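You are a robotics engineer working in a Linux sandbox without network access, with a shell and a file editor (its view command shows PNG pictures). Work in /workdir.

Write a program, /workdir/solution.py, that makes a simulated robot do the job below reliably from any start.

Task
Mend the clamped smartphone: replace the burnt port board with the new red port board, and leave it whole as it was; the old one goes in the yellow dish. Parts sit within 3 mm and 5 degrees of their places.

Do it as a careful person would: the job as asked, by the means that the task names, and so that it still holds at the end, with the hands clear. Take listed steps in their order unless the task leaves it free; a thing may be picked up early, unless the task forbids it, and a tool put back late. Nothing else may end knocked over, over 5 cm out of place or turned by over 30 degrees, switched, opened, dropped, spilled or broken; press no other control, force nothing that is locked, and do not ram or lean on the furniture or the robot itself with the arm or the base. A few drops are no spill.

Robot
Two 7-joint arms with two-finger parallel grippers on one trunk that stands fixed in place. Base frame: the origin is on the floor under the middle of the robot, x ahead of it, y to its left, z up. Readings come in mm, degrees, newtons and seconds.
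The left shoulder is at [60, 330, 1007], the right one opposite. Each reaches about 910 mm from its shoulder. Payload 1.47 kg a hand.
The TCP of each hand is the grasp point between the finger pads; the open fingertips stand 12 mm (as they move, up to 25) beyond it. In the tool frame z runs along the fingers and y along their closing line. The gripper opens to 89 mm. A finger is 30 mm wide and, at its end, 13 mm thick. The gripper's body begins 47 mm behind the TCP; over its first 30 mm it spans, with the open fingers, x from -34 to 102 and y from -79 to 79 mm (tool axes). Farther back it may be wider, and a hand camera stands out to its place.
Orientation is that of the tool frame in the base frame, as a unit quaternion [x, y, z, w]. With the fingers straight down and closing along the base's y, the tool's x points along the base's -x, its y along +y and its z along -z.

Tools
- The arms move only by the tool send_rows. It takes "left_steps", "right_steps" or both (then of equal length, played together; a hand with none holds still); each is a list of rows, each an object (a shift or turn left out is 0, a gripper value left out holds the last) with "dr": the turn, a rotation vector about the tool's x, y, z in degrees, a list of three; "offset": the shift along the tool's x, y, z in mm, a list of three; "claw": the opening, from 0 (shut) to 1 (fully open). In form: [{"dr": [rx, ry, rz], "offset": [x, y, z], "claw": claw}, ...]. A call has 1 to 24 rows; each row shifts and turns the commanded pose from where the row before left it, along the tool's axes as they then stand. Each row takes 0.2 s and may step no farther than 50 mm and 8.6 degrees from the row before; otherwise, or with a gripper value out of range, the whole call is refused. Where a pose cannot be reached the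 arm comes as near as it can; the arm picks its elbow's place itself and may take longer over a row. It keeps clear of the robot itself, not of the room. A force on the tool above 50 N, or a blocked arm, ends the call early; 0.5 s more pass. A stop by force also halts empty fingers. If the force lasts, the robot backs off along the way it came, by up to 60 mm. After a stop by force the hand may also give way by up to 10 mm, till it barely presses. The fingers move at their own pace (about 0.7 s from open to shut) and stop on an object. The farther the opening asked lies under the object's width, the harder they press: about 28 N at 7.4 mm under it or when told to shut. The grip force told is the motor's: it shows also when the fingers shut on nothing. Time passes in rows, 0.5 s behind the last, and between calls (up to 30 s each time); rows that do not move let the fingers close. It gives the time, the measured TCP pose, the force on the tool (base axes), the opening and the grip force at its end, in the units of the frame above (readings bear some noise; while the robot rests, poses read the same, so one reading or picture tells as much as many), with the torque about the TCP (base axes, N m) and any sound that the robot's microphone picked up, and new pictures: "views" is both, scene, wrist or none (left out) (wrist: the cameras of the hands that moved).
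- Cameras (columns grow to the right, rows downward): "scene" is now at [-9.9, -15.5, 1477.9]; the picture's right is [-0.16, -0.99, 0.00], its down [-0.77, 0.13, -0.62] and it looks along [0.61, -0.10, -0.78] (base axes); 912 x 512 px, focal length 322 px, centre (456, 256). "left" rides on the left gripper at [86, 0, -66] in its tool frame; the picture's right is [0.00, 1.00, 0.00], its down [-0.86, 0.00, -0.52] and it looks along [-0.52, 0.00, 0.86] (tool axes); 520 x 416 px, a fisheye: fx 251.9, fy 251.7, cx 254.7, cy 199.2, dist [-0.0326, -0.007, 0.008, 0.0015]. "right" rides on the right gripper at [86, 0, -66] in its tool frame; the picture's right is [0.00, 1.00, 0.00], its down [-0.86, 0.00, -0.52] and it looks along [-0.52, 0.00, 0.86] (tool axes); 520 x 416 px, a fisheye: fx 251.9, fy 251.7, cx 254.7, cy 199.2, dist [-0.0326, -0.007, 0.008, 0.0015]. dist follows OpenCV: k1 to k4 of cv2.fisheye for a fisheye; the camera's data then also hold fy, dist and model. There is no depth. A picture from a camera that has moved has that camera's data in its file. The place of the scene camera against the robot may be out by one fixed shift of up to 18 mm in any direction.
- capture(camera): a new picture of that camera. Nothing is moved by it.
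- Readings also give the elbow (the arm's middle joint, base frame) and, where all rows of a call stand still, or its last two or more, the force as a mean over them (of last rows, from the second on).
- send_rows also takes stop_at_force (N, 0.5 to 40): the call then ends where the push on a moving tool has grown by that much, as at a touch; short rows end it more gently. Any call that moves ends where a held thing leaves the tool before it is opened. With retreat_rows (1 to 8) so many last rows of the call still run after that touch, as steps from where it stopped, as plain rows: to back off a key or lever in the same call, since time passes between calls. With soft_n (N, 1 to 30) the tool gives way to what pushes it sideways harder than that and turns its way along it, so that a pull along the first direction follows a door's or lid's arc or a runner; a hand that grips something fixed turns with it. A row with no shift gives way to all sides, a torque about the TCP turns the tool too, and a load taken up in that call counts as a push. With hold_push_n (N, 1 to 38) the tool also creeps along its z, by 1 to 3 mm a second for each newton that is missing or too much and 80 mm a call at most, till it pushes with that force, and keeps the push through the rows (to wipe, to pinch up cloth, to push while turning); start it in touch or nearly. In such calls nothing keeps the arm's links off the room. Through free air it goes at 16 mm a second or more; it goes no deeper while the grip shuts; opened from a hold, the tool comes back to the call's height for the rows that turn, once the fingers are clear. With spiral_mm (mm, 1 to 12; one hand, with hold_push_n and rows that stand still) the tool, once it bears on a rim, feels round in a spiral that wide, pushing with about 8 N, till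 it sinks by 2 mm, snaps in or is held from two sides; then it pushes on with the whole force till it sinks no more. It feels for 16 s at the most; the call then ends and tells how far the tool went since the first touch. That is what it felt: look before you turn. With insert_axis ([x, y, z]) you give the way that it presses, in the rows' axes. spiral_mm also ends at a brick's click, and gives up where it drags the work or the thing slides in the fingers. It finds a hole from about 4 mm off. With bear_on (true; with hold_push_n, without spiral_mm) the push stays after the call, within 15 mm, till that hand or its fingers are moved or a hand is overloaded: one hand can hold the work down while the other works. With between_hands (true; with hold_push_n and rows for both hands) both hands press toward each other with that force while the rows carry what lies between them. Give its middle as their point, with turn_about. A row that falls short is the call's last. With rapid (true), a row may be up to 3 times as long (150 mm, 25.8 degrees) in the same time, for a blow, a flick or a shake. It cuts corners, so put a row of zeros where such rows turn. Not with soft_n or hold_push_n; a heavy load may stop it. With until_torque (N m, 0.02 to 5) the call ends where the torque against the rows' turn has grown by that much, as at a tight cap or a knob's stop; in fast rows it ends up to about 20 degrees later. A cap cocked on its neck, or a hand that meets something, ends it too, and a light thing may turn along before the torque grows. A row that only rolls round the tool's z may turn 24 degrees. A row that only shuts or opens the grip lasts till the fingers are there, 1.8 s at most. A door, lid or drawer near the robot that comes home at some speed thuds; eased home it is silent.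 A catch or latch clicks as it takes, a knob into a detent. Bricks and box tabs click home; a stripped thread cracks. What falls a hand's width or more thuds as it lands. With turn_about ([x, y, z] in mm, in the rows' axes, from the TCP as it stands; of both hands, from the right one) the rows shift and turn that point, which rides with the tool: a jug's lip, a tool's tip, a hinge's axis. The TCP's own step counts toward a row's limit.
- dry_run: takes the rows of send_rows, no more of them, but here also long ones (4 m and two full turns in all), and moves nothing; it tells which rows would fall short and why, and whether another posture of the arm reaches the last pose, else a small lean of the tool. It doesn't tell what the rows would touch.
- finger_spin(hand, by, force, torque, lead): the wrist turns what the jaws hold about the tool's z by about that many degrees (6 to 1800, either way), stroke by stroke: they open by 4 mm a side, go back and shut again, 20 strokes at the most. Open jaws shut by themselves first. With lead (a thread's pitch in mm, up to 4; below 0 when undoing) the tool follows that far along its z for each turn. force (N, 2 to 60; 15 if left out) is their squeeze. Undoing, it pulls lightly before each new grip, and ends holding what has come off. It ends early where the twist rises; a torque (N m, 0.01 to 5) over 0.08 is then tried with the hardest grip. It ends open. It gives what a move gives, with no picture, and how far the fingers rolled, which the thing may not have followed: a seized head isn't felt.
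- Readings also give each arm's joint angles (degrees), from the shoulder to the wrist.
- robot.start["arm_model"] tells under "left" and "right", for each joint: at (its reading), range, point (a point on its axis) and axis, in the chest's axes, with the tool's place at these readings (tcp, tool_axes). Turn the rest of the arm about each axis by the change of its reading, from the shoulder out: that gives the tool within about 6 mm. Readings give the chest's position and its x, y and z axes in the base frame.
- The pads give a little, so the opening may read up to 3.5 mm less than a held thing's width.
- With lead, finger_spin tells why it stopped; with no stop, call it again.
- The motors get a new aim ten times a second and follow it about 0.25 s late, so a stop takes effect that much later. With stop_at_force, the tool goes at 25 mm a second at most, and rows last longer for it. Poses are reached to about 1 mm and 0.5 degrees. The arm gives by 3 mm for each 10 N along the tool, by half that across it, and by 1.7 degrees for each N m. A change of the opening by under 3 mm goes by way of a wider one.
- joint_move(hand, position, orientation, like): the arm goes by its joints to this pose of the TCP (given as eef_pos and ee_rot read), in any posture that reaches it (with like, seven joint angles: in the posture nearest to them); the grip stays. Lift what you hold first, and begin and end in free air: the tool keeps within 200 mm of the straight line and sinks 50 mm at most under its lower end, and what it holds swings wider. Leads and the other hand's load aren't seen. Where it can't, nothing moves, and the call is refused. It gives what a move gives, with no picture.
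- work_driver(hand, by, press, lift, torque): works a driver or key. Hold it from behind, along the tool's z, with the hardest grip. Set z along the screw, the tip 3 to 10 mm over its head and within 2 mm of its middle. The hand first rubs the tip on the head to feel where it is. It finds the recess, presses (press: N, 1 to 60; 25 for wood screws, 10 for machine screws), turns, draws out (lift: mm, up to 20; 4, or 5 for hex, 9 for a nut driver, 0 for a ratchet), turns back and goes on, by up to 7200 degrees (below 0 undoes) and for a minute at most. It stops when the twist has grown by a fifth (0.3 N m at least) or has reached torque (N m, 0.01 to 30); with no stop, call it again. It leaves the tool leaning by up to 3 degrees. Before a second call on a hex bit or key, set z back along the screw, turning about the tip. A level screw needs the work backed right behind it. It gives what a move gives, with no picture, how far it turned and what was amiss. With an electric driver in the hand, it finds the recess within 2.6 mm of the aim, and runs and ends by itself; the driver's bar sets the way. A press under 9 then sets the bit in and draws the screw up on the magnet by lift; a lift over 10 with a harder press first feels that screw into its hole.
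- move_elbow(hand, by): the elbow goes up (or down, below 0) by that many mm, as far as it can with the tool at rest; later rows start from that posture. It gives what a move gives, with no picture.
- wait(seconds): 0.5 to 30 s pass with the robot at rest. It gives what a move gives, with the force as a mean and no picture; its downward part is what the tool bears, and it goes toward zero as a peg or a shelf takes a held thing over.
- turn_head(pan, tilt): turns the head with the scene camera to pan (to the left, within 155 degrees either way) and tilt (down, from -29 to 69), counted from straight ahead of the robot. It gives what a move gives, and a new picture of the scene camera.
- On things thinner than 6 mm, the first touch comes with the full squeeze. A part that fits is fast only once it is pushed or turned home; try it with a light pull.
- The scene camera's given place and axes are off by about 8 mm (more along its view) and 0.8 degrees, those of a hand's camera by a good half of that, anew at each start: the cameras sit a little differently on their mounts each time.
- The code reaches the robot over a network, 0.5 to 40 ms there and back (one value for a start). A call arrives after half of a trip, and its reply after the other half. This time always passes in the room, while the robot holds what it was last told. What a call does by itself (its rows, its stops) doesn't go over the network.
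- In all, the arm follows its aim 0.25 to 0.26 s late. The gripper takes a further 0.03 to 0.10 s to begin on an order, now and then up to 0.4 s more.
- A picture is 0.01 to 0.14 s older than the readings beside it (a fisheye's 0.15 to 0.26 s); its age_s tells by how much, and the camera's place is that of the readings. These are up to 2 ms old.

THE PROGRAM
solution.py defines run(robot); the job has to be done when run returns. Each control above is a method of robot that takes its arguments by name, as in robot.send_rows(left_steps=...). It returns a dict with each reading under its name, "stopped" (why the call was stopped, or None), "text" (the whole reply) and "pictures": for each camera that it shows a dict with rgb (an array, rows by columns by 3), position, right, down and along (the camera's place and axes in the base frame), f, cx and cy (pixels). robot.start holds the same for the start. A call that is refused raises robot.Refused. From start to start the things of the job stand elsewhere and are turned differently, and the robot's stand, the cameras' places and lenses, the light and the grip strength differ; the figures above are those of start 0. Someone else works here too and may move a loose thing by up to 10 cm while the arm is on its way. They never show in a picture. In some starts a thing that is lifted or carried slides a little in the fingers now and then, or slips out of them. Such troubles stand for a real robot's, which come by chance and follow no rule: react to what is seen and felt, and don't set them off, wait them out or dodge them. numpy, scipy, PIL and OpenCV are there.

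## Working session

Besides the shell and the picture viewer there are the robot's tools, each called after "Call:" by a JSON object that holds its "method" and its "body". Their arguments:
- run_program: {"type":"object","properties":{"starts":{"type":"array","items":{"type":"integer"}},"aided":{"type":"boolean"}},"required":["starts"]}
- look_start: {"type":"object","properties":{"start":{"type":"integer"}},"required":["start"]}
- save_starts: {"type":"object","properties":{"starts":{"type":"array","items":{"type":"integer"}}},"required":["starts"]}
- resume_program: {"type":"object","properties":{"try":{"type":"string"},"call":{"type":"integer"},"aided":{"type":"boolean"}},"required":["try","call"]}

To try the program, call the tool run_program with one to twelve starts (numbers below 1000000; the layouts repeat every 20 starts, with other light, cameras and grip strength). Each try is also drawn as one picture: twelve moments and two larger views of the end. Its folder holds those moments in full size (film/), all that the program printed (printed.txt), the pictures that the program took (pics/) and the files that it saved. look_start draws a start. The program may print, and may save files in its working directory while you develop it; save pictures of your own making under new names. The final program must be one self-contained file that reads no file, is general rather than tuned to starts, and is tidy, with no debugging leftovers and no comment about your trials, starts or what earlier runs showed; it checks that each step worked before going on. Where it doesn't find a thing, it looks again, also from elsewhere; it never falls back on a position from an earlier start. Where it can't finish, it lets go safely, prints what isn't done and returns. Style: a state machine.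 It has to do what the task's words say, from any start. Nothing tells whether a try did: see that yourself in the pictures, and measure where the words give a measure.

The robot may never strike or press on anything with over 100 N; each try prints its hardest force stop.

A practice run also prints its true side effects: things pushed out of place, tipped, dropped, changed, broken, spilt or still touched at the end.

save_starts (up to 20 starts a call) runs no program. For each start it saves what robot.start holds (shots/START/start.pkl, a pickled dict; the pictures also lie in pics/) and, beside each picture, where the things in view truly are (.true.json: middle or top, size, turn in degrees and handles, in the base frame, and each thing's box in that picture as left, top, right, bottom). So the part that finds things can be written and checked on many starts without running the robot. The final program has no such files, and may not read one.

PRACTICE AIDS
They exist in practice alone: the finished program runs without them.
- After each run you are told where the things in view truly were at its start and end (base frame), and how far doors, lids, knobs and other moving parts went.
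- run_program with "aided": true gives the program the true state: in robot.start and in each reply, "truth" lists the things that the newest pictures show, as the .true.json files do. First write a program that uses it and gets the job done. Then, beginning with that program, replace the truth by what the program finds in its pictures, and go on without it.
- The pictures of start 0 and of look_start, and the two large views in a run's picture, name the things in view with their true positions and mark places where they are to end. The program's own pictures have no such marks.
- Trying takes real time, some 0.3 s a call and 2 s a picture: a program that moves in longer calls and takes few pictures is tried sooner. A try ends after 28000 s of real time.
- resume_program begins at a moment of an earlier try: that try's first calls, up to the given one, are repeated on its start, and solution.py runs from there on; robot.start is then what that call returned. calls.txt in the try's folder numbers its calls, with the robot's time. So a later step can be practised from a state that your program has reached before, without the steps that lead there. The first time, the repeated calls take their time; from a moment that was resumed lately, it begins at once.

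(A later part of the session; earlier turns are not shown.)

```bash
cd /workdir; cat src/10_head.py src/20_shapes.py src/30_vision.py
```

```text
"""Replace the burnt port board of the clamped smartphone with the red one.

The left hand takes off the back shell, the aerial frame, the battery and the
speaker, parks them beside the clamp, swaps the boards and builds the phone up
again.  Every part is measured in its seat before it is taken out, and is
brought back to that measure.  Lengths are in mm, angles in degrees, forces in N.
"""
import re
from dataclasses import dataclass, replace
from enum import Enum, auto
from itertools import product

import cv2
import numpy as np
from scipy.ndimage import gaussian_filter1d
from scipy.optimize import least_squares
from scipy.spatial.transform import Rotation

UP = np.array([0.0, 0.0, 1.0])


# ---------------------------------------------------------------- geometry

def turned(degrees):
    """Rotation matrix of a rotation vector in degrees."""
    return Rotation.from_rotvec(np.radians(degrees)).as_matrix()


def wrap(degrees):
    return (degrees + 180.0) % 360.0 - 180.0


def grid(width, length):
    """Points that cover a level rectangle round the origin."""
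    x, y = np.meshgrid(*(np.linspace(-side / 2, side / 2, int(side / 6) + 2) for side in (width, length)))
    return np.stack([x.ravel(), y.ravel(), np.zeros(x.size)], axis=-1)


class Pose:
    """A rigid placement: position p and axes R."""

    def __init__(self, p, R=None):
        self.p = np.array(p, float)
        self.R = np.eye(3) if R is None else np.array(R, float)

    @staticmethod
    def flat(x, y, z, yaw=0.0):
        return Pose([x, y, z], turned(yaw * UP))

    def __matmul__(self, other):
        return Pose(self.p + self.R @ other.p, self.R @ other.R)

    def inverse(self):
        return Pose(-self.R.T @ self.p, self.R.T)

    def apply(self, points):
        return np.asarray(points) @ self.R.T + self.p

    def shifted(self, by):
        return Pose(self.p + by, self.R)

    def at_height(self, z):
        return Pose([self.p[0], self.p[1], z], self.R)

    def nudged(self, change):
        """Shifted and turned by six numbers along its own axes."""
        return self @ Pose(change[:3], turned(change[3:6]))

    def change_to(self, other):
        """The six numbers that nudge this pose onto the other."""
        step = self.inverse() @ other
        return np.r_[step.p, np.degrees(Rotation.from_matrix(step.R).as_rotvec())]

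    def is_near(self, other, distance, angle=360.0):
        """Whether the two poses agree as seen from above."""
        return np.hypot(*(self.p - other.p)[:2]) < distance and abs(wrap(self.yaw - other.yaw)) < angle

    def levelled(self):
        return Pose.flat(*self.p, self.yaw)

    @property
    def yaw(self):
        return float(np.degrees(np.arctan2(self.R[1, 0], self.R[0, 0])))

    @property
    def tilt(self):
        return float(np.degrees(np.arccos(np.clip(abs(self.R[2, 2]), 0.0, 1.0))))


# ---------------------------------------------------------------- how the things look

@dataclass
class Patch:
    """A rounded rectangle of one colour, z above the foot of its thing.

    `beside` is the colour round it (None: whatever lies behind).  A patch with
    a `foot` has a wall down to that height.  A `line` is drawn as an outline.
    `trust` weighs its edges in a fit; with 0 it only serves to spot the thing.
    """
    x: float
    y: float
    z: float
    width: float
    length: float
    radius: float
    colour: tuple
    beside: tuple = None
    foot: float = None
    line: bool = False
    trust: float = 1.0

    def distance(self, x, y):
        """Signed distance from the border, negative inside."""
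        dx = np.abs(x - self.x) - self.width / 2 + self.radius
        dy = np.abs(y - self.y) - self.length / 2 + self.radius
        return (np.hypot(np.maximum(dx, 0), np.maximum(dy, 0))
                + np.minimum(np.maximum(dx, dy), 0) - self.radius)

    def border(self):
        """Points along the border and their outward normals."""
        spacing = np.clip((self.width + self.length) / 24, 1.0, 4.0)
        half = np.array([self.width, self.length]) / 2
        points, normals = [], []
        for side in range(4):
            normal = np.round(turned(90 * side * UP)[:2, 0])
            along = np.array([-normal[1], normal[0]])
            run = np.abs(along) @ half - max(self.radius, 1.0)
            count = int(2 * run / spacing + 0.5)
            for s in (np.arange(count) + 0.5) / max(count, 1) * 2 - 1:
                points.append(normal * half + along * run * s)
                normals.append(normal)
            count = int(self.radius * np.pi / 2 / spacing + 0.5) if self.radius > 1.5 else 0
            for a in (np.arange(count) + 0.5) / max(count, 1) * np.pi / 2:
                radial = normal * np.cos(a) + along * np.sin(a)
                points.append((normal + along) * (half - self.radius) + radial * self.radius)
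                normals.append(radial)
        return np.array(points) + [self.x, self.y], np.array(normals)


class Shape:
    """A thing seen from above: patches, the later ones lying over the earlier."""

    def __init__(self, *patches):
        self.patches = patches
        rows = []
        for index, patch in enumerate(patches):
            if not patch.trust:
                continue
            step = np.zeros(3)
            if patch.beside is not None:
                step = np.subtract(patch.beside, patch.colour).astype(float)
                step /= np.linalg.norm(step)
            foot = patch.z if patch.foot is None else patch.foot
            covers = [other for other in patches[index + 1:] if other.z > patch.z and not other.line]
            for point, normal in zip(*patch.border()):
                if all(cover.distance(*point) > 1.0 for cover in covers):
                    rows.append([*point, patch.z, *normal, 0, *step, foot, patch.line, patch.trust, index])
        rows = np.array(rows)
        self.points, self.normals, self.steps = rows[:, 0:3], rows[:, 3:6], rows[:, 6:9]
        self.feet, self.lines, self.trust, self.owner = rows[:, 9], rows[:, 10] > 0, rows[:, 11], rows[:, 12]
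        self.top = float(np.average(self.points[:, 2], weights=self.trust))
        self.radius = max(np.hypot(abs(p.x) + p.width / 2, abs(p.y) + p.length / 2) for p in patches)

    def paint(self, yaw, grain, margin):
        """A top view on the bench, turned by yaw, and the mask of the thing with a margin."""
        ticks = np.arange(-int((self.radius + margin) / grain) - 1, int((self.radius + margin) / grain) + 2) * grain
        grid = np.stack([*np.meshgrid(ticks, ticks), np.zeros((len(ticks),) * 2)], -1) @ turned(yaw * UP)
        picture = np.full(grid.shape, BENCH, np.float32)
        mask = np.zeros(grid.shape[:2], bool)
        for patch in self.patches:
            distance = patch.distance(grid[..., 0], grid[..., 1])
            mask |= distance < margin
            share = np.clip(0.5 - (np.abs(distance) - 0.5 if patch.line else distance) / grain, 0, 1)[..., None]
            picture += (share * (np.array(patch.colour) - picture)).astype(np.float32)
        return picture, mask


BENCH = (120, 120, 120)
GREEN, TEAL, RED, OLIVE = (45, 140, 70), (52, 130, 135), (150, 52, 44), (70, 77, 54)
BLACK, CHARCOAL, SLATE, STEEL = (40, 40, 42), (62, 64, 66), (82, 88, 96), (185, 190, 192)
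GOLD, FOIL, MINT, YELLOW = (200, 165, 90), (190, 195, 195), (55, 160, 92), (200, 175, 65)

CLAMP = Shape(
    Patch(0, 0, 8.5, 96.0, 172.0, 6.0, GREEN, (140, 110, 125), foot=0.0, trust=0.5),
    *(Patch(x, y, 10.85, 6.8, 6.8, 3.4, STEEL, GREEN) for x in (-39.1, 39.1) for y in (-77.1, 77.1)))
SHELL = Shape(
    Patch(0, 0, 8.1, 59.6, 125.2, 8.0, TEAL, foot=0.0, trust=0.7),
    Patch(-15.1, 45.0, 8.5, 15.1, 24.5, 7.0, BLACK, TEAL),
    Patch(-15.1, 38.5, 9.0, 3.6, 3.6, 1.8, (215, 210, 170), BLACK))
AERIAL = Shape(
    Patch(0, 0, 5.7, 53.2, 34.5, 3.0, SLATE, foot=0.0, trust=0.2),
    Patch(-15.1, 8.0, 5.7, 10.8, 11.0, 0.0, BLACK, trust=0.0),
    Patch(8.95, 0, 6.15, 26.3, 21.9, 3.0, GOLD, SLATE, line=True),
    Patch(8.95, 0, 6.15, 18.5, 13.9, 3.0, GOLD, SLATE, line=True))
BATTERY = Shape(
    Patch(0, 0, 4.9, 45.6, 57.8, 1.6, FOIL, BLACK),
    Patch(-11.0, 17.5, 4.9, 15.0, 4.5, 0.0, BENCH, trust=0.0),
    Patch(10.5, -22.0, 4.9, 14.0, 4.5, 0.0, BENCH, trust=0.0),
    Patch(0, -30.7, 5.4, 16.0, 9.6, 0.0, MINT))
SPEAKER = Shape(
    Patch(0, 0, 4.5, 53.0, 21.3, 3.0, CHARCOAL, foot=0.0, trust=0.2),
    Patch(-13.4, -0.1, 4.95, 18.8, 12.0, 2.0, (150, 152, 152), CHARCOAL),
    Patch(12.9, -4.65, 5.05, 20.4, 4.75, 0.0, GOLD, CHARCOAL))
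DISH = Shape(
    Patch(0, 0, 22.0, 100.0, 85.0, 8.0, YELLOW, (150, 150, 170), foot=0.0),
    Patch(0, 0, 4.0, 90.0, 74.0, 6.0, YELLOW, trust=0.0))


def port_board(colour, socket):
    return Shape(
        Patch(0, 0, 1.0, 46.0, 17.0, 1.0, colour, trust=0.0),
        Patch(0, -5.0, 3.2, 8.0, 6.5, 0.0, socket, trust=0.0),
        Patch(0.3, 5.3, 2.0, 9.0, 3.0, 0.0, BLACK, trust=0.0),
        Patch(-14.55, 0, 3.25, 8.15, 13.1, 0.0, STEEL, colour),
        Patch(15.05, -2.0, 3.15, 9.0, 9.0, 4.5, STEEL, colour))


NEW_BOARD, OLD_BOARD = port_board(RED, STEEL), port_board(OLIVE, BLACK)
OLD_UNDERSIDE = Shape(Patch(0, 0, 3.2, 46.0, 17.0, 1.0, OLIVE))
SHELL_HEIGHT, DECK_HEIGHT = 22.6, 23.4
CLOSED_PHONE = Shape(*CLAMP.patches, *(
    replace(patch, z=patch.z + SHELL_HEIGHT, foot=None if patch.foot is None else SHELL_HEIGHT - 1.0)
    for patch in SHELL.patches))


# ---------------------------------------------------------------- seeing

FINGER_HALF_WIDTH, FINGER_THICKNESS = 15.0, 13.0
CAMERA_ON_TOOL = Pose([86.0, 0.0, -66.0], turned([0.0, -31.23, 0.0]) @ turned(90 * UP))
FLAT, LIFTED, FREE = (0, 1, 5), (0, 1, 2, 5), (0, 1, 2, 3, 4, 5)


def tip_reach(opening):
    """How far the fingertips stand beyond the TCP at this opening."""
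    return float(np.interp(opening, [0, 10, 20, 30, 40, 50, 60, 70, 80, 89],
                           [24.7, 25.2, 25.3, 25.1, 24.3, 23.0, 21.3, 18.9, 15.8, 12.3]))


class View:
    """A picture with its camera.  `mount` corrects the camera's given place."""

    def __init__(self, picture, opening=None, mount=np.zeros(6)):
        self.data = picture
        self.rgb = picture["rgb"].astype(np.float32)
        axes = np.array([picture["right"], picture["down"], picture["along"]]).T
        self.given = Pose(picture["position"], Rotation.from_matrix(axes).as_matrix())
        self.tool = self.given @ CAMERA_ON_TOOL.inverse()
        self.opening = opening
        self.camera = self.given.nudged(mount)
        brightest = self.rgb.max(axis=-1)
        dull = self.rgb[(np.ptp(self.rgb, axis=-1) < 0.35 * (brightest + 1)) & (brightest > 50)]
        self.balance = (np.array(BENCH) / np.median(dull, axis=0)).astype(np.float32)

    def project(self, points, camera=None):
        camera = camera or self.camera
        local = (points - camera.p) @ camera.R
        data = self.data
        if data.get("model") == "fisheye":
            radius = np.maximum(np.hypot(local[..., 0], local[..., 1]), 1e-9)
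            angle = np.arctan2(radius, local[..., 2])
            scale = angle * np.polyval([*data["dist"][::-1], 1.0], angle ** 2) / radius
        else:
            scale = 1 / np.maximum(local[..., 2], 1e-3)
        return local[..., :2] * scale[..., None] * [data["f"], data.get("fy", data["f"])] + [data["cx"], data["cy"]]

    def sees(self, points):
        """Whether the points lie in the picture and not behind the hand."""
        pixels = self.project(points)
        rows, columns = self.rgb.shape[:2]
        seen = np.all((pixels > 4) & (pixels < [columns - 5, rows - 5]), axis=-1)
        if self.opening is None:
            return seen
        seen &= (np.linalg.norm(pixels - [self.data["cx"], self.data["cy"]], axis=-1) < 0.49 * columns)
        seen &= pixels[..., 1] < 0.82 * rows
        eye = self.tool.inverse().apply(self.camera.p)
        ray = self.tool.inverse().apply(points) - eye
        for x in (FINGER_HALF_WIDTH, 0.0, -FINGER_HALF_WIDTH):
            share = (x - eye[0]) / np.minimum(ray[..., 0], -1e-6)
            aside = np.abs(eye[1] + share * ray[..., 1]) - self.opening / 2
            above = tip_reach(self.opening) + 1.5 - eye[2] - share * ray[..., 2]
            seen &= ~((share < 1.02) & (above > 0) & (aside > -1.5) & (aside < FINGER_THICKNESS + 0.6 * above))
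        return seen

    def colours(self, points):
        """The colours at a grid of points, scaled so that the bench is mid grey."""
        pixels = self.project(points).astype(np.float32)
        return cv2.remap(self.rgb, pixels[..., 0], pixels[..., 1], cv2.INTER_CUBIC).clip(0) * self.balance

    def top_view(self, centre, half, grain):
        """The level plane round centre as seen from straight above."""
        ticks = np.arange(-int(half / grain), int(half / grain) + 1) * grain
        points = np.stack([*np.meshgrid(ticks, ticks), np.zeros((len(ticks),) * 2)], -1) + centre
        picture, seen = self.colours(points), self.sees(points)
        picture[~seen] = BENCH
        return picture, seen, points


@dataclass
class Edges:
    """Border points of a shape, and where one view shows them."""
    view: View
    points: np.ndarray
    pixels: np.ndarray
    across: np.ndarray
    trust: np.ndarray
    owner: np.ndarray
    sought: float

    def misses(self, pose, camera=None):
        """How many pixels each point lies beside its edge if the thing has this pose."""
        return np.sum((self.view.project(pose.apply(self.points), camera) - self.pixels) * self.across, axis=1)


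def find_edges(view, shape, pose, reach):
    """Look for each border point of the shape along its normal, up to reach away."""
    points, normals = shape.points.copy(), shape.normals @ pose.R.T
    wall_shows = np.sum((view.camera.p - pose.apply(points)) * normals, axis=1) > 0
    points[wall_shows, 2] = shape.feet[wall_shows]
    world = pose.apply(points)
    seen = view.sees(world)
    if not seen.any():
        return Edges(view, points[:0], np.zeros((0, 2)), np.zeros((0, 2)), np.zeros(0), np.zeros(0), 0.0)
    points, world, normals = points[seen], world[seen], normals[seen]
    steps, lines, trust = shape.steps[seen], shape.lines[seen], shape.trust[seen]

    pixels = view.project(world)
    along = view.project(world + 0.1 * np.cross(pose.R[:, 2], normals)) - pixels
    along /= np.linalg.norm(along, axis=1, keepdims=True)
    across = along[:, ::-1] * [1, -1]
    per_mm = np.sum((view.project(world + 0.1 * normals) - pixels) * across, axis=1) * 10
    across *= np.sign(per_mm)[:, None]
    span = np.maximum(reach * np.abs(per_mm), 1.5)
    offsets = np.arange(-np.ceil(span.max()) - 3, np.ceil(span.max()) + 3.1, 0.25)
    profile = 0
    for slide in (-1.0, 0.0, 1.0):
        at = ((pixels + slide * along)[:, None] + offsets[:, None] * across[:, None]).astype(np.float32)
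        profile = profile + cv2.remap(view.rgb, at[..., 0], at[..., 1], cv2.INTER_CUBIC) / 3

    slope = gaussian_filter1d(profile, 2.5, axis=1, order=1) * 4
    ridge = gaussian_filter1d(profile, 3.5, axis=1, order=2) * 16
    response = np.where(steps.any(axis=1)[:, None], np.einsum("nkc,nc->nk", slope, steps), np.linalg.norm(slope, axis=2))
    response = np.where(lines[:, None], np.einsum("nkc,nc->nk", ridge, steps), response)
    response /= profile.mean(axis=(1, 2))[:, None] + 20
    peak = (response > np.roll(response, 1, 1)) & (response >= np.roll(response, -1, 1))
    nearness = 1 - 0.6 * (offsets / span[:, None]) ** 2
    merit = np.where(peak & (np.abs(offsets) <= span[:, None]), response * nearness, 0)
    best = np.clip(merit.argmax(axis=1), 1, len(offsets) - 2)
    before, top, after = (response[np.arange(len(best)), best + k] for k in (-1, 0, 1))
    found = (merit.max(axis=1) > 0) & (top > 0.035)
    offset = offsets[best] + 0.125 * (before - after) / np.minimum(before - 2 * top + after, -1e-9)
    return Edges(view, points[found], (pixels + offset[:, None] * across)[found], across[found],
                 trust[found], shape.owner[seen][found], float(trust.sum()))


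@dataclass
class Fit:
    """A pose, the share of the sought edges that agree with it, and the share that was in view."""
    pose: Pose
    support: float
    in_view: float


def fit(views, shape, pose, free=FLAT, reaches=(3.0, 2.0, 1.2, 0.8)):
    """Move the pose, in the free ones of its six directions, until the shape lies on the pictures' edges."""
    def moved(values):
        change = np.zeros(6)
        change[list(free)] = values
        return pose.nudged(change)

    for reach in reaches:
        sets = [find_edges(view, shape, pose, reach) for view in views]
        if sum(len(edges.points) for edges in sets) < 12:
            return Fit(pose, 0.0, 0.0)
        trust = np.concatenate([edges.trust for edges in sets])
        weights, values = trust, np.zeros(len(free))

        def misses(values):
            return np.concatenate([edges.misses(moved(values)) for edges in sets])

        miss = misses(values)
        slopes = np.stack([(misses(0.01 * unit) - miss) / 0.01 for unit in np.eye(len(free))], axis=1)
        for scale in np.geomspace(2 * reach, 0.4 * reach, 6):
            weights = trust / (1 + ((miss + slopes @ values) / scale) ** 2)
            normal = slopes.T @ (weights[:, None] * slopes) + 0.02 * np.eye(len(free))
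            values = -np.linalg.solve(normal, slopes.T @ (weights * miss))
        miss = misses(values)
        pose = moved(values)
    sought = sum(edges.sought for edges in sets)
    return Fit(pose, float(trust[np.abs(miss) < 0.7].sum() / sought), sought / shape.trust.sum() / len(views))
```

```bash
cd /workdir; cat src/35_spot.py src/50_hand.py
```

```text
def hue(colours):
    """Colours without their brightness."""
    level = np.log(np.asarray(colours) + 25.0)
    return level - level.mean(axis=-1, keepdims=True)


def vivid(picture):
    """A picture on a scale where hue counts twice as much as brightness."""
    return (np.log(picture + 25.0) + hue(picture)).astype(np.float32)


def spot(view, shape, centre, half, grain, yaws=range(0, 360, 10), count=8):
    """The likeliest (score, pose) of a thing that stands within half of centre, by its colours."""
    margin = 1.5 * grain
    picture, _, points = view.top_view(centre + shape.top * UP, half + shape.radius + margin + 2 * grain, grain)
    picture = vivid(picture)
    level, power = picture.sum(-1), (picture ** 2).sum(-1)
    best, best_yaw = -1.0, 0.0
    for yaw in yaws:
        pattern, mask = shape.paint(yaw, grain, margin)
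        pattern = vivid(pattern)
        pattern = (pattern - pattern[mask].mean()) * mask[..., None]
        area = mask.astype(np.float32)
        variance = (cv2.matchTemplate(power, area, cv2.TM_CCORR)
                    - cv2.matchTemplate(level, area, cv2.TM_CCORR) ** 2 / (3 * area.sum()))
        score = 2 * cv2.matchTemplate(picture, pattern, cv2.TM_CCORR) / (variance + (pattern ** 2).sum())
        best_yaw = np.where(score > best, yaw, best_yaw)
        best = np.maximum(score, best)
    border = (len(picture) - len(best)) // 2
    peaks = np.argwhere(best == cv2.dilate(best, np.ones((5, 5), np.uint8)))
    peaks = sorted(map(tuple, peaks), key=lambda peak: -best[peak])[:count]
    return [(float(best[r, c]), Pose.flat(*points[r + border, c + border, :2], centre[2], best_yaw[r, c]))
            for r, c in peaks]


def leaned(view, shape, pose, lean):
    """The pose with that lean from level in which the thing looks most like it does in the given pose."""
    eye, points = view.camera.p, pose.apply(shape.points * [1, 1, 0] + shape.top * UP)
    plane = Pose(points.mean(axis=0), pose.levelled().R @ turned([*lean, 0.0]))
    rays = points - eye
    on_plane = plane.inverse().apply(eye + rays * ((plane.p - eye) @ plane.R[:, 2] / (rays @ plane.R[:, 2]))[:, None])
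    middle = shape.points[:, :2].mean(axis=0)
    model, shown = (shape.points[:, :2] - middle) @ [1, 1j], on_plane[:, :2] @ [1, 1j]
    factor = np.vdot(model, shown) / np.vdot(model, model)
    place = eye + (plane.apply(on_plane.mean(axis=0)) - eye) / abs(factor)
    return Pose(place, plane.R @ turned(np.degrees(np.angle(factor)) * UP)) @ Pose([*-middle, -shape.top])


def fit_leaning(views, shape, pose):
    """A fit in all six directions; a poor one is tried again from poses that lean this way and that."""
    reaches = np.geomspace(max(shape.radius / 6, 4.0), 1.0, 5)
    best = fit(views, shape, pose, FREE, (3, 2, 1))
    for angle, ways in ((15.0, range(0, 360, 90)), (30.0, range(0, 360, 90)), (30.0, range(45, 360, 90))):
        for start in [leaned(views[0], shape, best.pose, angle * turned(way * UP)[:2, 0]) for way in ways]:
            if not 0.25 < best.support < 0.85:
                return best
            seen = fit(views[:1], shape, start, FREE, reaches)
            if len(views) > 1:
                seen = fit(views, shape, seen.pose, FREE, reaches)
            best = max(best, seen, key=lambda seen: seen.support)
    return best


def colour_miss(view, shape, pose):
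    """How far the worst of the shape's patches is from its colour, if the thing has this pose."""
    worst = 0.0
    for index, patch in enumerate(shape.patches):
        x, y = np.meshgrid(patch.x + np.linspace(-0.4, 0.4, 9) * patch.width,
                           patch.y + np.linspace(-0.35, 0.35, 9) * patch.length)
        points = pose.apply(np.stack([x, y, np.full_like(x, patch.z)], -1))
        shown = view.sees(points)
        for other in shape.patches[index + 1:]:
            shown &= other.distance(x, y) > 1.0
        if not patch.line and patch.width * patch.length > 60 and shown.sum() > 10:
            misses = np.linalg.norm(hue(view.colours(points)) - hue(patch.colour), axis=-1)
            worst = max(worst, float(np.median(misses[shown])))
    return worst


def calibrate(views, poses, height):
    """The hand camera's mount and the phone's pose that explain all views of the closed phone.

    `poses` are the phone's rough poses as each view shows it, `height` is the bench's.
    Also gives the share of edges that agree.
    """
    mount = np.zeros(6)
    phone = Pose.flat(*np.mean([pose.p[:2] for pose in poses], axis=0), height, poses[0].yaw)
    for reach in (1.5, 1.5, 1.0):
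        sets = [find_edges(view, CLOSED_PHONE, pose, reach) for view, pose in zip(views, poses)]
        trust = np.concatenate([edges.trust for edges in sets])

        def placed(values):
            return phone.nudged([*values[6:8], 0, 0, 0, values[8]])

        def misses(values):
            return np.concatenate([edges.misses(placed(values), edges.view.given.nudged(values[:6])) for edges in sets])

        values = np.r_[mount, np.zeros(3)]
        for loss in ("soft_l1", "cauchy"):
            values = least_squares(lambda v: np.r_[misses(v) * np.sqrt(trust), v[:3] / 20, v[3:6] / 2],
                                   values, loss=loss, f_scale=0.4).x
        support = trust[np.abs(misses(values)) < 1.0].sum() / sum(edges.sought for edges in sets)
        mount, phone = values[:6], placed(values)
        poses = [phone] * len(views)
        for view in views:
            view.camera = view.given.nudged(mount)
    return mount, phone, float(support)


# ---------------------------------------------------------------- moving

FULL_OPENING = 89.0
FINGERS_DOWN = Pose([0, 0, 0], turned([180.0, 0, 0]))
SHOULDER = np.array([60.0, 330.0, 1007.0])
WRIST_BEHIND, WRIST_INWARD, WRIST_REACH = 247.0, 76.0, 622.0
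EASY_POSTURE, EASY_HEADING, EASY_REACH = [60, 20, -35, 100, 15, 75, -115], 225.0, 560.0


def pointing_down(point, heading):
    """The tool at the point with its fingers down and its x along the heading."""
    return Pose.flat(*point, heading) @ FINGERS_DOWN


def within_reach(pose):
    """The pose, leaned outward about the fingertips as far as the left arm needs to get there."""
    outward = (pose.p - SHOULDER) * [1, 1, 0]
    outward /= np.linalg.norm(outward)
    tips = pose.apply([0, 0, 25.0])
    for angle in range(0, 56):
        lean = turned(angle * np.cross(outward, UP))
        leaned = Pose(tips + lean @ (pose.p - tips), lean @ pose.R)
        wrist = leaned.apply([0, 0, -WRIST_BEHIND]) - WRIST_INWARD * lean @ outward
        if np.linalg.norm(wrist - SHOULDER) <= WRIST_REACH:
            break
    return leaned


def between(start, end, pace):
    """Poses along the straight way to end, at most pace mm and 8 degrees apart."""
    turn = start.change_to(end)[3:]
    count = int(np.ceil(max(np.linalg.norm(end.p - start.p) / pace, np.linalg.norm(turn) / 8.0, 1.0)))
    return [Pose(start.p + (end.p - start.p) * k / count, start.R @ turned(turn * k / count))
            for k in range(1, count + 1)]


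class Hand:
    """One arm with its gripper and camera.  `aim` is the commanded pose, `pose` the measured one."""

    def __init__(self, robot, side):
        self.robot, self.side = robot, side
        self.mount = np.zeros(6)
        self.last_sound, self.open_catches, self.may_unfold = None, 0, True
        self.read(robot.start)
        self.aim, self.free_moves = self.pose, 1

    def read(self, reply):
        def value(name):
            return reply[f"{self.side}_{name}"]

        self.reply = reply
        self.pose = Pose(value("eef_pos"), Rotation.from_quat(value("ee_rot")).as_matrix())
        self.force, self.joints = np.array(value("ft_force")), value("joint angles")
        self.opening, self.squeeze = value("grip_width"), value("grasp_force")
        for line in reply["text"].splitlines():
            for sound in re.findall(r"\b(?:pop|snap)\b", line) if line.startswith("heard") else []:
                self.last_sound = sound
                self.open_catches += 1 if sound == "pop" else -1

    def send(self, rows, **options):
        self.read(self.robot.send_rows(**{f"{self.side}_steps": rows}, **options))

    @property
    def tips(self):
        return self.pose.apply([0, 0, tip_reach(self.opening)])

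    def move(self, *poses, opening=None, pace=40.0, **options):
        """Go through the poses.  False if the arm was stopped on the way."""
        rows, aims = [], [self.aim]
        for pose in poses:
            for station in between(aims[-1], pose, pace):
                change = np.round(aims[-1].change_to(station), 1)
                rows.append({"offset": change[:3].tolist(), "dr": change[3:].tolist()})
                aims.append(aims[-1].nudged(change))
        if opening is not None:
            rows[0]["claw"] = min(opening / FULL_OPENING, 1.0)
        for first in range(0, len(rows), 24):
            self.send(rows[first:first + 24], **options)
            if self.reply["stopped"]:
                nearest = min(aims, key=lambda aim: np.linalg.norm(aim.change_to(self.pose)))
                slight = np.linalg.norm(nearest.change_to(self.pose)[3:]) < 1.0
                self.aim, self.free_moves = Pose(self.pose.p, nearest.R if slight else self.pose.R), 0
                return False
        self.aim = aims[-1]
        if np.linalg.norm(self.force) < 2.5:
            self.follow(np.linalg.norm(aims[-1].p - aims[0].p) > 2.0)
        return True

    def follow(self, moved):
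        """No reading tells the commanded pose: keep it close to the measured ones."""
        miss = self.aim.change_to(self.pose)
        if np.linalg.norm(miss[:3]) > 6.0 or np.linalg.norm(miss[3:]) > 2.0:
            self.aim, self.free_moves = self.pose, 1
        elif moved:
            self.free_moves += 1
            self.aim = self.aim.nudged(max(1.0 / self.free_moves, 0.15) * miss)

    def is_at(self, pose):
        return np.linalg.norm(self.pose.p - pose.p) < 6.0

    def shift(self, by, **options):
        return self.move(self.aim.shifted(by), **options)

    def feel(self, by, force=2.0, pace=1.0):
        """Shift slowly until the hand meets something.  False if it met nothing."""
        return not self.shift(by, pace=pace, stop_at_force=force)

    def drag(self, by, force=3.0):
        """Shift while bearing down on what lies under the fingertips."""
        self.shift(by, pace=2.0, hold_push_n=force)
        self.aim, self.free_moves = Pose(self.pose.p, self.aim.R), 0

    def settle(self, pose, sideways, height):
        """Correct the aim until the arm rests within these tolerances of the pose, or bears on something."""
        for _ in range(12):
            miss = pose.p - self.pose.p
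            if (np.hypot(*miss[:2]) <= sideways and abs(miss[2]) <= height) or self.force[2] > 2.5:
                return
            self.shift(0.7 * miss)

    def set_opening(self, opening):
        self.send([{"claw": min(opening / FULL_OPENING, 1.0)}])

    def way_to(self, pose, height):
        """Poses that lead up to the height, across and down to the pose, turning the way the wrist allows."""
        start, end = self.aim.at_height(max(self.aim.p[2], height)), pose.at_height(max(pose.p[2], height))
        roll = start.change_to(end)[5]
        limits = self.reply.get(f"{self.side} joints allow a turn about the tool's z of", [180, -180])
        if not min(limits) <= roll <= max(limits):
            roll -= 360 * np.sign(roll)
        halfway = Pose((start.p + end.p) / 2, start.R @ turned(roll / 2 * UP))
        way = [start, *([halfway] if abs(roll) > 150 else []), end, pose]
        return [b for a, b in zip([self.aim, *way], way) if np.linalg.norm(a.change_to(b)) > 0.2] or [pose]

    @property
    def is_twisted(self):
        return not 20.0 < self.joints[0] < 120.0

    def unfold(self, pose):
        """Go to a pose in free air, and there into a posture from which the whole bench is in reach."""
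        self.move(*self.way_to(pose, pose.p[2]))
        self.read(self.robot.joint_move(hand=self.side, position=pose.p.tolist(), like=EASY_POSTURE,
                                        orientation=Rotation.from_matrix(pose.R).as_quat().tolist()))
        self.aim, self.free_moves = self.pose, 1

    def look(self):
        """A picture of the hand's camera, taken at rest."""
        self.send([{}, {}], views="wrist")
        return View(self.reply["pictures"][self.side], self.opening, self.mount)
```

```bash
cd /workdir; cat src/52_bench.py src/55_scout.py
```

```text
# ---------------------------------------------------------------- what stands where

PHONE_TOP = SHELL_HEIGHT + 8.1
PHONE_SIZE, CLAMP_SIZE = (61, 127, DECK_HEIGHT), (96, 172, 8.5)
JAWS_SIZE, BOLT_SIZE = (44, 152, DECK_HEIGHT), (7, 7, 11.5)
PLATE_SIZE, POST_SIZE = (70, 50, 3.5), (38, 10, 12.0)
DISH_SIZE, DISH_FLOOR = (100, 85, 22), 4.0
GRIPPER_BODY = np.array(list(product((-34.0, 102.0), (-79.0, 79.0), (-70.0,))))


class Stuck(Exception):
    """The job cannot go on."""


@dataclass(eq=False)
class Part:
    """A part of the phone and the way to hold it.

    `looks` are its shapes, face up first; `shape` is the one that it showed last.  `home` is its
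    place along and over the clamp.  The hand holds it `width` wide at `hold_x`, with the tool's x
    turned by `heading` and the fingertips `tip_height` over its foot, or up to `leeway` lower.
    It is free of its seat once it is `entry` above it.
    """
    name: str
    looks: tuple
    home: tuple
    size: tuple
    width: float
    tip_height: float
    leeway: float = 0.5
    heading: float = -90.0
    hold_x: float = 0.0
    entry: float = 5.0
    is_board: bool = False
    is_untouched: bool = True
    shape: Shape = None
    pose: Pose = None
    seat: Pose = None
    spot: Pose = None

    @property
    def is_face_up(self):
        return self.shape is self.looks[0]

    @property
    def is_long(self):
        return self.size[1] > FULL_OPENING

    @property
    def wall(self):
        """How high its sides reach."""
        return 1.0 if self.is_board and self.is_face_up else self.size[2] - 0.5

    def corners(self, pose):
        return pose.apply(np.array(list(product((-0.5, 0.5), (-0.5, 0.5), (0, 1)))) * [*self.size[:2], self.wall])

    def grip(self, pose):
        """The tool's pose that holds the part lying at this pose."""
        return pose @ pointing_down([self.hold_x, 0, self.tip_height + tip_reach(self.width)], self.heading)

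    def finger_prints(self):
        """Points under the open fingers as they come down beside the part, in its own frame."""
        return Pose.flat(self.hold_x, 0, 1.5, self.heading).apply(fingertips(self.width))


@dataclass
class Grip:
    """A way to take a part: the tool's pose, the width between the pads and how well they cover it."""
    tool: Pose
    width: float
    merit: float


def fingertips(width):
    """Points on the ends of the fingers, opened round that width, along the tool's axes."""
    finger = grid(2 * FINGER_HALF_WIDTH, FINGER_THICKNESS + 3.0)
    aside = np.array([0, (width + FINGER_THICKNESS + 4.0) / 2, 0])
    return np.r_[finger - aside, finger + aside]


def outside(pose, size, points):
    """How far the points lie outside a level rectangle of that size, negative inside."""
    excess = np.abs(pose.levelled().inverse().apply(points)[..., :2]) - np.divide(size[:2], 2)
    return np.linalg.norm(np.maximum(excess, 0), axis=-1) + np.minimum(excess.max(axis=-1), 0)


class Bench:
    """The things on the bench, as far as they have been seen."""

    def __init__(self, parts):
        self.parts = parts
        self.phone = self.dish = self.rest = None
        self.points = self.bare = None

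    @property
    def height(self):
        return self.phone.p[2]

    def is_on_phone(self, pose):
        return pose.p[2] > self.height + DECK_HEIGHT - 3.0 and outside(self.phone, PHONE_SIZE, pose.p) < 0

    def is_in_dish(self, pose):
        return pose.p[2] < self.height + 16.0 and outside(self.dish, DISH_SIZE, pose.p) < -6.0

    def others(self, part):
        """The (pose, size) of everything on the bench but this part."""
        things = [(self.phone, CLAMP_SIZE), (self.phone, PHONE_SIZE), (self.phone, JAWS_SIZE),
                  (self.dish, DISH_SIZE), (self.rest, PLATE_SIZE), (self.rest, POST_SIZE),
                  *((self.phone @ Pose([bolt.x, bolt.y, 0]), BOLT_SIZE) for bolt in CLAMP.patches[1:]),
                  *((other.pose, other.size) for other in self.parts if other is not part)]
        return [(pose, size) for pose, size in things if pose is not None]

    def clearance(self, part, points):
        """How far each point is from the nearest other thing that stands higher than it."""
        return np.min([np.where(points[..., 2] < pose.p[2] + size[2], outside(pose, size, points), np.inf)
                       for pose, size in self.others(part)], axis=0)

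    def can_grip(self, part):
        """Whether the part lies face up and level enough for its usual grip, with room for the fingers."""
        if not part.is_face_up or abs(wrap(part.pose.yaw + part.heading - self.phone.yaw - 30.0)) > 165.0:
            return False
        if self.is_on_phone(part.pose):
            return part.pose.tilt < 12.0
        return part.pose.tilt < 6.0 and self.clearance(part, part.pose.apply(part.finger_prints())).min() > 0.5

    def grips(self, part):
        """The ways in which the pads can get at two opposite sides of the part, however it leans."""
        middle, top = part.pose.apply([[0, 0, part.wall / 2], [0, 0, part.wall]])
        for axis in (0,) if part.is_long else (0, 1):
            across, along = part.pose.R[:, axis], part.pose.R[:, 1 - axis]
            if across @ self.phone.R @ [1, 1, 0] > 0:
                across = -across
            runs = np.arange(-part.size[1 - axis] / 2 + 2.0, part.size[1 - axis] / 2 - 1.0, 2.0)
            sides = top + runs[:, None] * along + np.multiply.outer([[-0.5], [0.5]], part.size[axis] * across)
            level = across - across[2] * part.pose.R[:, 2] / part.pose.R[2, 2]
            for rolled, pitched in ((0.0, 0.0), (0.5, 0.0), (1.0, 0.0), (1.0, 0.5), (1.0, 1.0)):
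                y = level + rolled * (across - level)
                x = np.cross(UP + pitched * (part.pose.R[:, 2] - UP), y)
                axes = np.stack([x, y, np.cross(x, y)], axis=1)
                axes /= np.linalg.norm(axes, axis=0)
                for run in np.arange(runs[0] - 6.0, runs[-1] + 7.0, 2.0):
                    grip = self.sink(part, Pose(middle + run * along, axes), sides)
                    roll, lean = np.arccos(min(grip.tool.R[:, 1] @ across, 1.0)), np.radians(grip.tool.tilt)
                    yield replace(grip, merit=grip.merit * np.cos(2 * roll) * np.cos(lean) * (1 - abs(run) / 150))

    def sink(self, part, tips, sides):
        """The grip that results if the fingertips go down from this pose, as far as they can and need to."""
        tips = Pose(tips.p, within_reach(tips @ Pose([0, 0, -tip_reach(0)])).R)
        sides = tips.inverse().apply(sides)
        width = float(np.ptp(part.corners(part.pose) @ tips.R[:, 1]))
        depths = np.arange(-8.0, 12.0, 0.5)
        fingers = tips.apply(fingertips(width) + np.multiply.outer(depths, UP)[:, None]) + 0.3 * UP
        free = np.all((self.clearance(part, fingers) > 0.5) & (fingers[..., 2] > self.height), axis=1)
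        free &= tips.apply(GRIPPER_BODY)[:, 2].min() + depths * tips.R[2, 2] > self.height + PHONE_TOP - 4.0
        cover = np.clip(depths[:, None, None] - sides[..., 2], 0, 3.0) * (np.abs(sides[..., 0]) < FINGER_HALF_WIDTH)
        merits = cover.sum(axis=2).min(axis=1) / 45 * np.minimum.accumulate(free)
        best = np.argmax(merits >= 0.9 * merits.max())
        return Grip(tips @ Pose([0, 0, depths[best] - tip_reach(width)]), width, np.tanh(3 * merits[best]))

    def way_out(self, part):
        """The short, straight way along which the part best slides to where it can be gripped."""
        lying = part.pose.levelled().at_height(self.height)
        body, fingers = lying.apply(grid(*part.size[:2])), lying.apply(part.finger_prints())
        best, best_cost = None, np.inf
        for angle in range(0, 360, 15):
            ways = np.arange(0.0, 140.0, 4.0)[:, None, None] * turned((self.phone.yaw + angle) * UP)[:, 0]
            depth = np.maximum(-self.clearance(part, body + ways), 0).mean(axis=1)
            free = self.clearance(part, np.r_[body, fingers] + ways).min(axis=1) > 6.0
            along = (lying.p + ways[:, 0] - self.phone.p) @ self.phone.R[:, 1]
            free &= np.abs(along) <= max(abs(along[0]), CLAMP_SIZE[1] / 2) + 1.0
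            free[:4] = False
            count = free.argmax()
            cost = count + depth[:count].sum() + 50 * np.maximum(np.diff(depth[:count + 1]), 0).sum()
            if free.any() and cost < best_cost:
                best, best_cost = ways[count, 0], cost
        if best is None:
            raise Stuck(f"there is no room to take hold of the {part.name}")
        return best

    def touch_point(self, part):
        """The place nearest to the middle of the part's top where the shut fingertips have room."""
        top = part.pose.apply([0, 0, part.size[2] - 0.5])
        places = top + grid(90.0, 90.0) / 3 @ self.phone.R.T
        tips = grid(2 * FINGER_THICKNESS, 2 * FINGER_HALF_WIDTH) @ self.phone.R.T
        cramp = np.maximum(1.5 - self.clearance(part, places[:, None] + tips).min(axis=1), 0)
        return places[(np.linalg.norm(places - top, axis=1) + 10 * cramp).argmin()]

    def free_spot(self, part, heading, blocked):
        """The nearest place beside the clamp with room for the part and the fingers, now and later."""
        free = self.bare & (self.clearance(part, self.points) > 3.0)
        for spot in blocked:
            free &= outside(spot, (50, 50), self.points) > 0
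        now, later = (np.abs(turned(angle * UP)[:2, 1]) for angle in (heading, part.heading))
        room = np.add(part.size[:2], 16.0) + np.maximum(24.0 * now, 44.0 * later)
        grain = np.linalg.norm(self.points[0, 1] - self.points[0, 0])
        kernel = np.ones(tuple((room[::-1] / grain).astype(int) | 1), np.uint8)
        places = self.points[cv2.erode(free.astype(np.uint8), kernel, borderValue=0) > 0]
        if not len(places):
            raise Stuck(f"there is no room to lay down the {part.name}")
        wish = self.phone.apply([-212.0, 30.0, 0] if part.is_long else [-110.0, part.home[0] * 1.5, 0])
        return Pose(places[np.linalg.norm(places - wish, axis=1).argmin()], self.phone.R)

    def route(self, part, start, end, spare):
        """Poses on the bench's level by which a part is carried so that it can be taken up again if it
        falls: end first and squarely over the edge of the phone, and not over the spare board."""
        (x0, y0, _), (x1, y1, _), (spare_x, spare_y, _) = self.phone.inverse().apply([start.p, end.p, spare.p])
        reach, span = (CLAMP_SIZE[0] + max(part.size[:2])) / 2 + 10.0, 55.0 - min(part.size[:2]) / 2
        ends, lanes = np.clip([x0, x1], -reach, reach), np.linspace(-span, span, 91)
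        detour = np.abs(lanes - (y0 if abs(x0) < abs(x1) else y1))
        if max(x0, CLAMP_SIZE[0] / 2) < spare_x < x1:
            ends, detour = [x0, spare_x + 30.0], detour + 10 * np.maximum(50.0 - np.abs(lanes - spare_y), 0)
        if np.ptp(ends) < 25.0:
            return []
        return [self.phone @ Pose.flat(x, lanes[detour.argmin()], 0, 90 * part.is_long) for x in ends]

    def note_rest(self, spare):
        """The spare board's rest stands under it, if it lies at the rest's height."""
        if abs(spare.p[2] - self.height - POST_SIZE[2]) < 2.0 and spare.tilt < 6.0:
            self.rest = spare.levelled().at_height(self.height)
# ---------------------------------------------------------------- looking for things

BENCH_GUESS = 780.0
CARRY_HEIGHT, LOOK_HEIGHT, SEARCH_HEIGHT = PHONE_TOP + 6.0, PHONE_TOP + 20.0, 210.0
COLOUR_TOLERANCE = 0.36


class Scout:
    """Takes the empty hand about the bench and finds things with its camera."""

    def __init__(self, hand, bench):
        self.hand, self.bench = hand, bench

    @property
    def station(self):
        """A pose in free air near the phone, at an easy distance from the shoulder."""
        outward = (self.bench.phone.p - SHOULDER)[:2]
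        place = SHOULDER[:2] + outward * EASY_REACH / np.linalg.norm(outward)
        return pointing_down([*place, self.bench.height + SEARCH_HEIGHT], EASY_HEADING)

    def travel(self, pose, opening=None):
        """Go over everything on the bench and down to the pose.  False if the hand did not get there."""
        hand = self.hand
        sag = max(np.abs(tool.R[2, :2]) @ [FINGER_HALF_WIDTH, 50.0] for tool in (hand.aim, pose))
        height = self.bench.height + CARRY_HEIGHT + tip_reach(0) + sag
        over = pose.at_height(max(pose.p[2], height))
        if hand.aim.p[2] < height - 1.0:
            hand.move(hand.aim.at_height(height), pace=25.0)
        hand.move(*hand.way_to(over, height), opening=opening, pace=30.0)
        if (hand.is_twisted and hand.may_unfold) or not hand.is_at(over):
            hand.unfold(self.station)
            hand.move(*hand.way_to(over, height), opening=opening, pace=30.0)
        hand.may_unfold = not hand.is_twisted
        if opening is not None and abs(hand.opening - opening) > 2.0:
            hand.set_opening(opening)
        if hand.is_at(over) and pose.p[2] < height:
            hand.move(pose, pace=5.0, stop_at_force=4.0)
        return hand.is_at(pose)

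    def look_down(self, point, height, heading, slant=(0.0, 0.0)):
        """A picture taken from that high over the point; slant turns the line of sight about it."""
        axes = Pose.flat(*point, heading) @ Pose([0, 0, 0], turned([*slant, 0.0]))
        camera = axes @ Pose([0, 0, height], FINGERS_DOWN.R @ turned(90 * UP))
        self.travel(within_reach(camera @ CAMERA_ON_TOOL.inverse()), opening=FULL_OPENING)
        return self.hand.look()

    def look_beside(self, place, heading, back, height=LOOK_HEIGHT):
        """A picture with the open fingers pointing down, back mm behind the place and that high over the bench."""
        point = [*place[:2], self.bench.height + height + tip_reach(FULL_OPENING)]
        tool = pointing_down(point, self.bench.phone.yaw + heading) @ Pose([-back, 0, 0])
        self.travel(within_reach(tool), opening=FULL_OPENING)
        return self.hand.look()

    def search_phone(self):
        """Find the phone roughly: likely places in the scene pictures, checked with the hand's camera."""
        hand, bench = self.hand, self.bench
        pictures = hand.robot.start["pictures"]
        for pan in (0, -30, 30, None):
            scene = View(pictures["scene"])
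            for _, guess in spot(scene, CLOSED_PHONE, np.array([560.0, 50.0, BENCH_GUESS]), 330.0, 5.0, count=3):
                bench.phone = guess
                hand.unfold(self.station)
                view = self.look_down(guess.p, 320.0, EASY_HEADING)
                poses = [pose for _, pose in spot(view, CLOSED_PHONE, guess.p, 90.0, 4.0, count=2)]
                poses += [pose @ Pose.flat(0, 0, 0, 180) for pose in poses]
                best = max((fit([view], CLOSED_PHONE, pose, LIFTED, (10, 7, 4, 3, 2)) for pose in poses),
                           key=lambda seen: seen.support)
                if best.support > 0.6:
                    bench.phone = best.pose
                    return
            if pan is not None:
                hand.move(hand.aim.at_height(1100.0), pointing_down([350.0, 380.0, 1100.0], EASY_HEADING))
                pictures = hand.robot.turn_head(pan=pan, tilt=52)["pictures"]
        bench.phone = None
        raise Stuck("the phone was not found")

    def measure_phone(self):
        """Picture the closed phone from several sides, feel its height and calibrate the camera on it."""
        hand, rough = self.hand, self.bench.phone
        top = rough.p + PHONE_TOP * UP
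        views = [self.look_down(top, 175.0, rough.yaw - 90, slant) for slant in ((0, 0), (22, 0), (-22, 0))]
        views += [self.look_beside(rough.p, *stand, LOOK_HEIGHT + 15) for stand in ((0, 70), (-90, 70), (-90, 15))]
        poses = []
        for view in views:
            pose = spot(view, CLOSED_PHONE, rough.p, 25.0, 3.0, np.arange(-6, 7, 3) + rough.yaw, count=1)[0][1]
            pose = fit([view], CLOSED_PHONE, pose, LIFTED, (8, 5, 3, 2)).pose
            poses.append(fit([view], CLOSED_PHONE, pose, FREE, (3, 2, 1)).pose)

        self.travel(rough @ pointing_down([0, -15, PHONE_TOP + 15 + tip_reach(0)], -90), opening=0.0)
        if not hand.feel(-35 * UP, pace=1.5):
            raise Stuck("the phone is not where it was seen")
        hand.mount, self.bench.phone, support = calibrate(views, poses, hand.tips[2] - PHONE_TOP)
        if support < 0.6:
            raise Stuck("the pictures of the phone do not agree")

    def map_bench(self):
        """See where the bench is bare on the phone's left."""
        bench = self.bench
        view = self.look_down(bench.phone.apply([-160.0, 70.0, 0]), 280.0, bench.phone.yaw - 90)
        across, along = np.meshgrid(np.arange(-330.0, -48.0, 2.0), np.arange(-120.0, 170.0, 2.0))
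        bench.points = bench.phone.apply(np.stack([across, along, 0 * across], -1))
        picture = np.log(cv2.GaussianBlur(view.colours(bench.points), (0, 0), 1.2) + 10)
        picture -= np.median(picture, axis=(0, 1))
        tint, edge = np.ptp(picture, axis=-1), np.hypot(*np.gradient(picture.mean(-1)))
        bench.bare = view.sees(bench.points) & (tint < 0.2) & (edge < 0.06)

    def overviews(self, near):
        """Pictures from above, first of the place near, then all round the phone."""
        phone = self.bench.phone
        places = phone.apply([[x, y, 0] for x in (-170.0, 0.0, 130.0, 230.0) for y in (-30.0, 120.0)])
        for place in [near, *sorted(places, key=lambda place: np.linalg.norm(place - near))]:
            place = np.array([*place[:2], self.bench.height])
            yield place, self.look_down(place, SEARCH_HEIGHT, phone.yaw - 45)

    def sight_dish(self, view, near, half):
        """The dish's pose if the picture shows it within half of the place near, else None."""
        centre = np.array([*near[:2], self.bench.height])
        for _, pose in spot(view, DISH, centre, half, 3.0, range(0, 180, 10), count=3):
            seen = fit([view], DISH, pose, FLAT, (6, 4, 2))
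            if seen.support > 0.45 and seen.in_view > 0.4 and colour_miss(view, DISH, seen.pose) < COLOUR_TOLERANCE:
                return seen.pose
        return None

    def search_dish(self):
        bench = self.bench
        for place, view in self.overviews(bench.phone.apply([200.0, 0, 0]) if bench.dish is None else bench.dish.p):
            dish = self.sight_dish(view, place, 150.0)
            if dish is not None:
                return dish
        raise Stuck("the yellow dish was not found")

    def candidates(self, view, part, place, half):
        """Poses, the likeliest first, at which one picture may show the part, at any height it can lie at."""
        grain = 2.5 if part.shape.radius > 50 else 1.5
        fits = []
        for height in self.bench.height + np.array([0.0, 0.5, 1.0]) * DECK_HEIGHT:
            for _, pose in spot(view, part.shape, np.array([*place[:2], height]), half, grain):
                seen = fit([view], part.shape, pose, LIFTED, (4, 3, 2, 1))
                if seen.support < 0.8:
                    seen = fit_leaning([view], part.shape, seen.pose)
                if seen.support > 0.5 and seen.in_view > 0.5:
                    fits.append(seen)
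        poses = []
        for seen in sorted(fits, key=lambda seen: -seen.support):
            is_new = not any(seen.pose.is_near(pose, 8.0, 20.0) for pose in poses)
            if is_new and colour_miss(view, part.shape, seen.pose) < COLOUR_TOLERANCE:
                poses.append(seen.pose)
        return poses[:3]

    def inspect(self, part, guess):
        """The part's pose from two close pictures, or None if it does not lie near the guess."""
        views = [self.look_beside(guess.p, part.heading, 75.0)]
        seen = fit(views, part.shape, guess, LIFTED, (4, 3, 2, 1))
        pose = seen.pose
        if seen.support < 0.75 or colour_miss(views[0], part.shape, pose) > COLOUR_TOLERANCE:
            poses = self.candidates(views[0], part, guess.p, 45.0)
            if not poses:
                return None
            pose = poses[0]
        views.append(self.look_beside(pose.p, part.heading, 0.0))
        seen = fit_leaning(views, part.shape, fit(views, part.shape, pose, LIFTED).pose)
        if seen.support < 0.65:
            return None
        if np.ptp(part.corners(seen.pose)[::2, 2]) > 3.0:
            return seen.pose
        levels = self.bench.height + np.array([0.0, DISH_FLOOR, CLAMP_SIZE[2], POST_SIZE[2], part.home[1]])
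        level = levels[np.abs(levels - 0.5 - seen.pose.p[2]).argmin()]
        rests_on_it = -2.5 < seen.pose.p[2] - level < (0.8 if level == levels[-1] else 1.5)
        flat = fit(views, part.shape, seen.pose.levelled().at_height(level if rests_on_it else seen.pose.p[2]),
                   FLAT, (1.2, 0.8))
        return flat.pose if flat.support > seen.support - 0.3 else seen.pose

    def locate(self, part):
        """See where and how the part lies: where it was last seen, or else wherever a search finds it."""
        for guess in self.guesses(part):
            pose = self.inspect(part, guess)
            if pose is not None:
                part.pose = pose
                return
        raise Stuck(f"the {part.name} was not found")

    def guesses(self, part):
        """Poses at which the part may lie, each with the side that it would show set as its shape."""
        if part.pose is not None:
            for part.shape in part.looks:
                yield part.pose.levelled()
        for place, view in self.overviews(self.bench.phone.apply([110.0, 0, 0]) if part.pose is None else part.pose.p):
            for part.shape in part.looks:
                yield from self.candidates(view, part, place, 130.0)
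```

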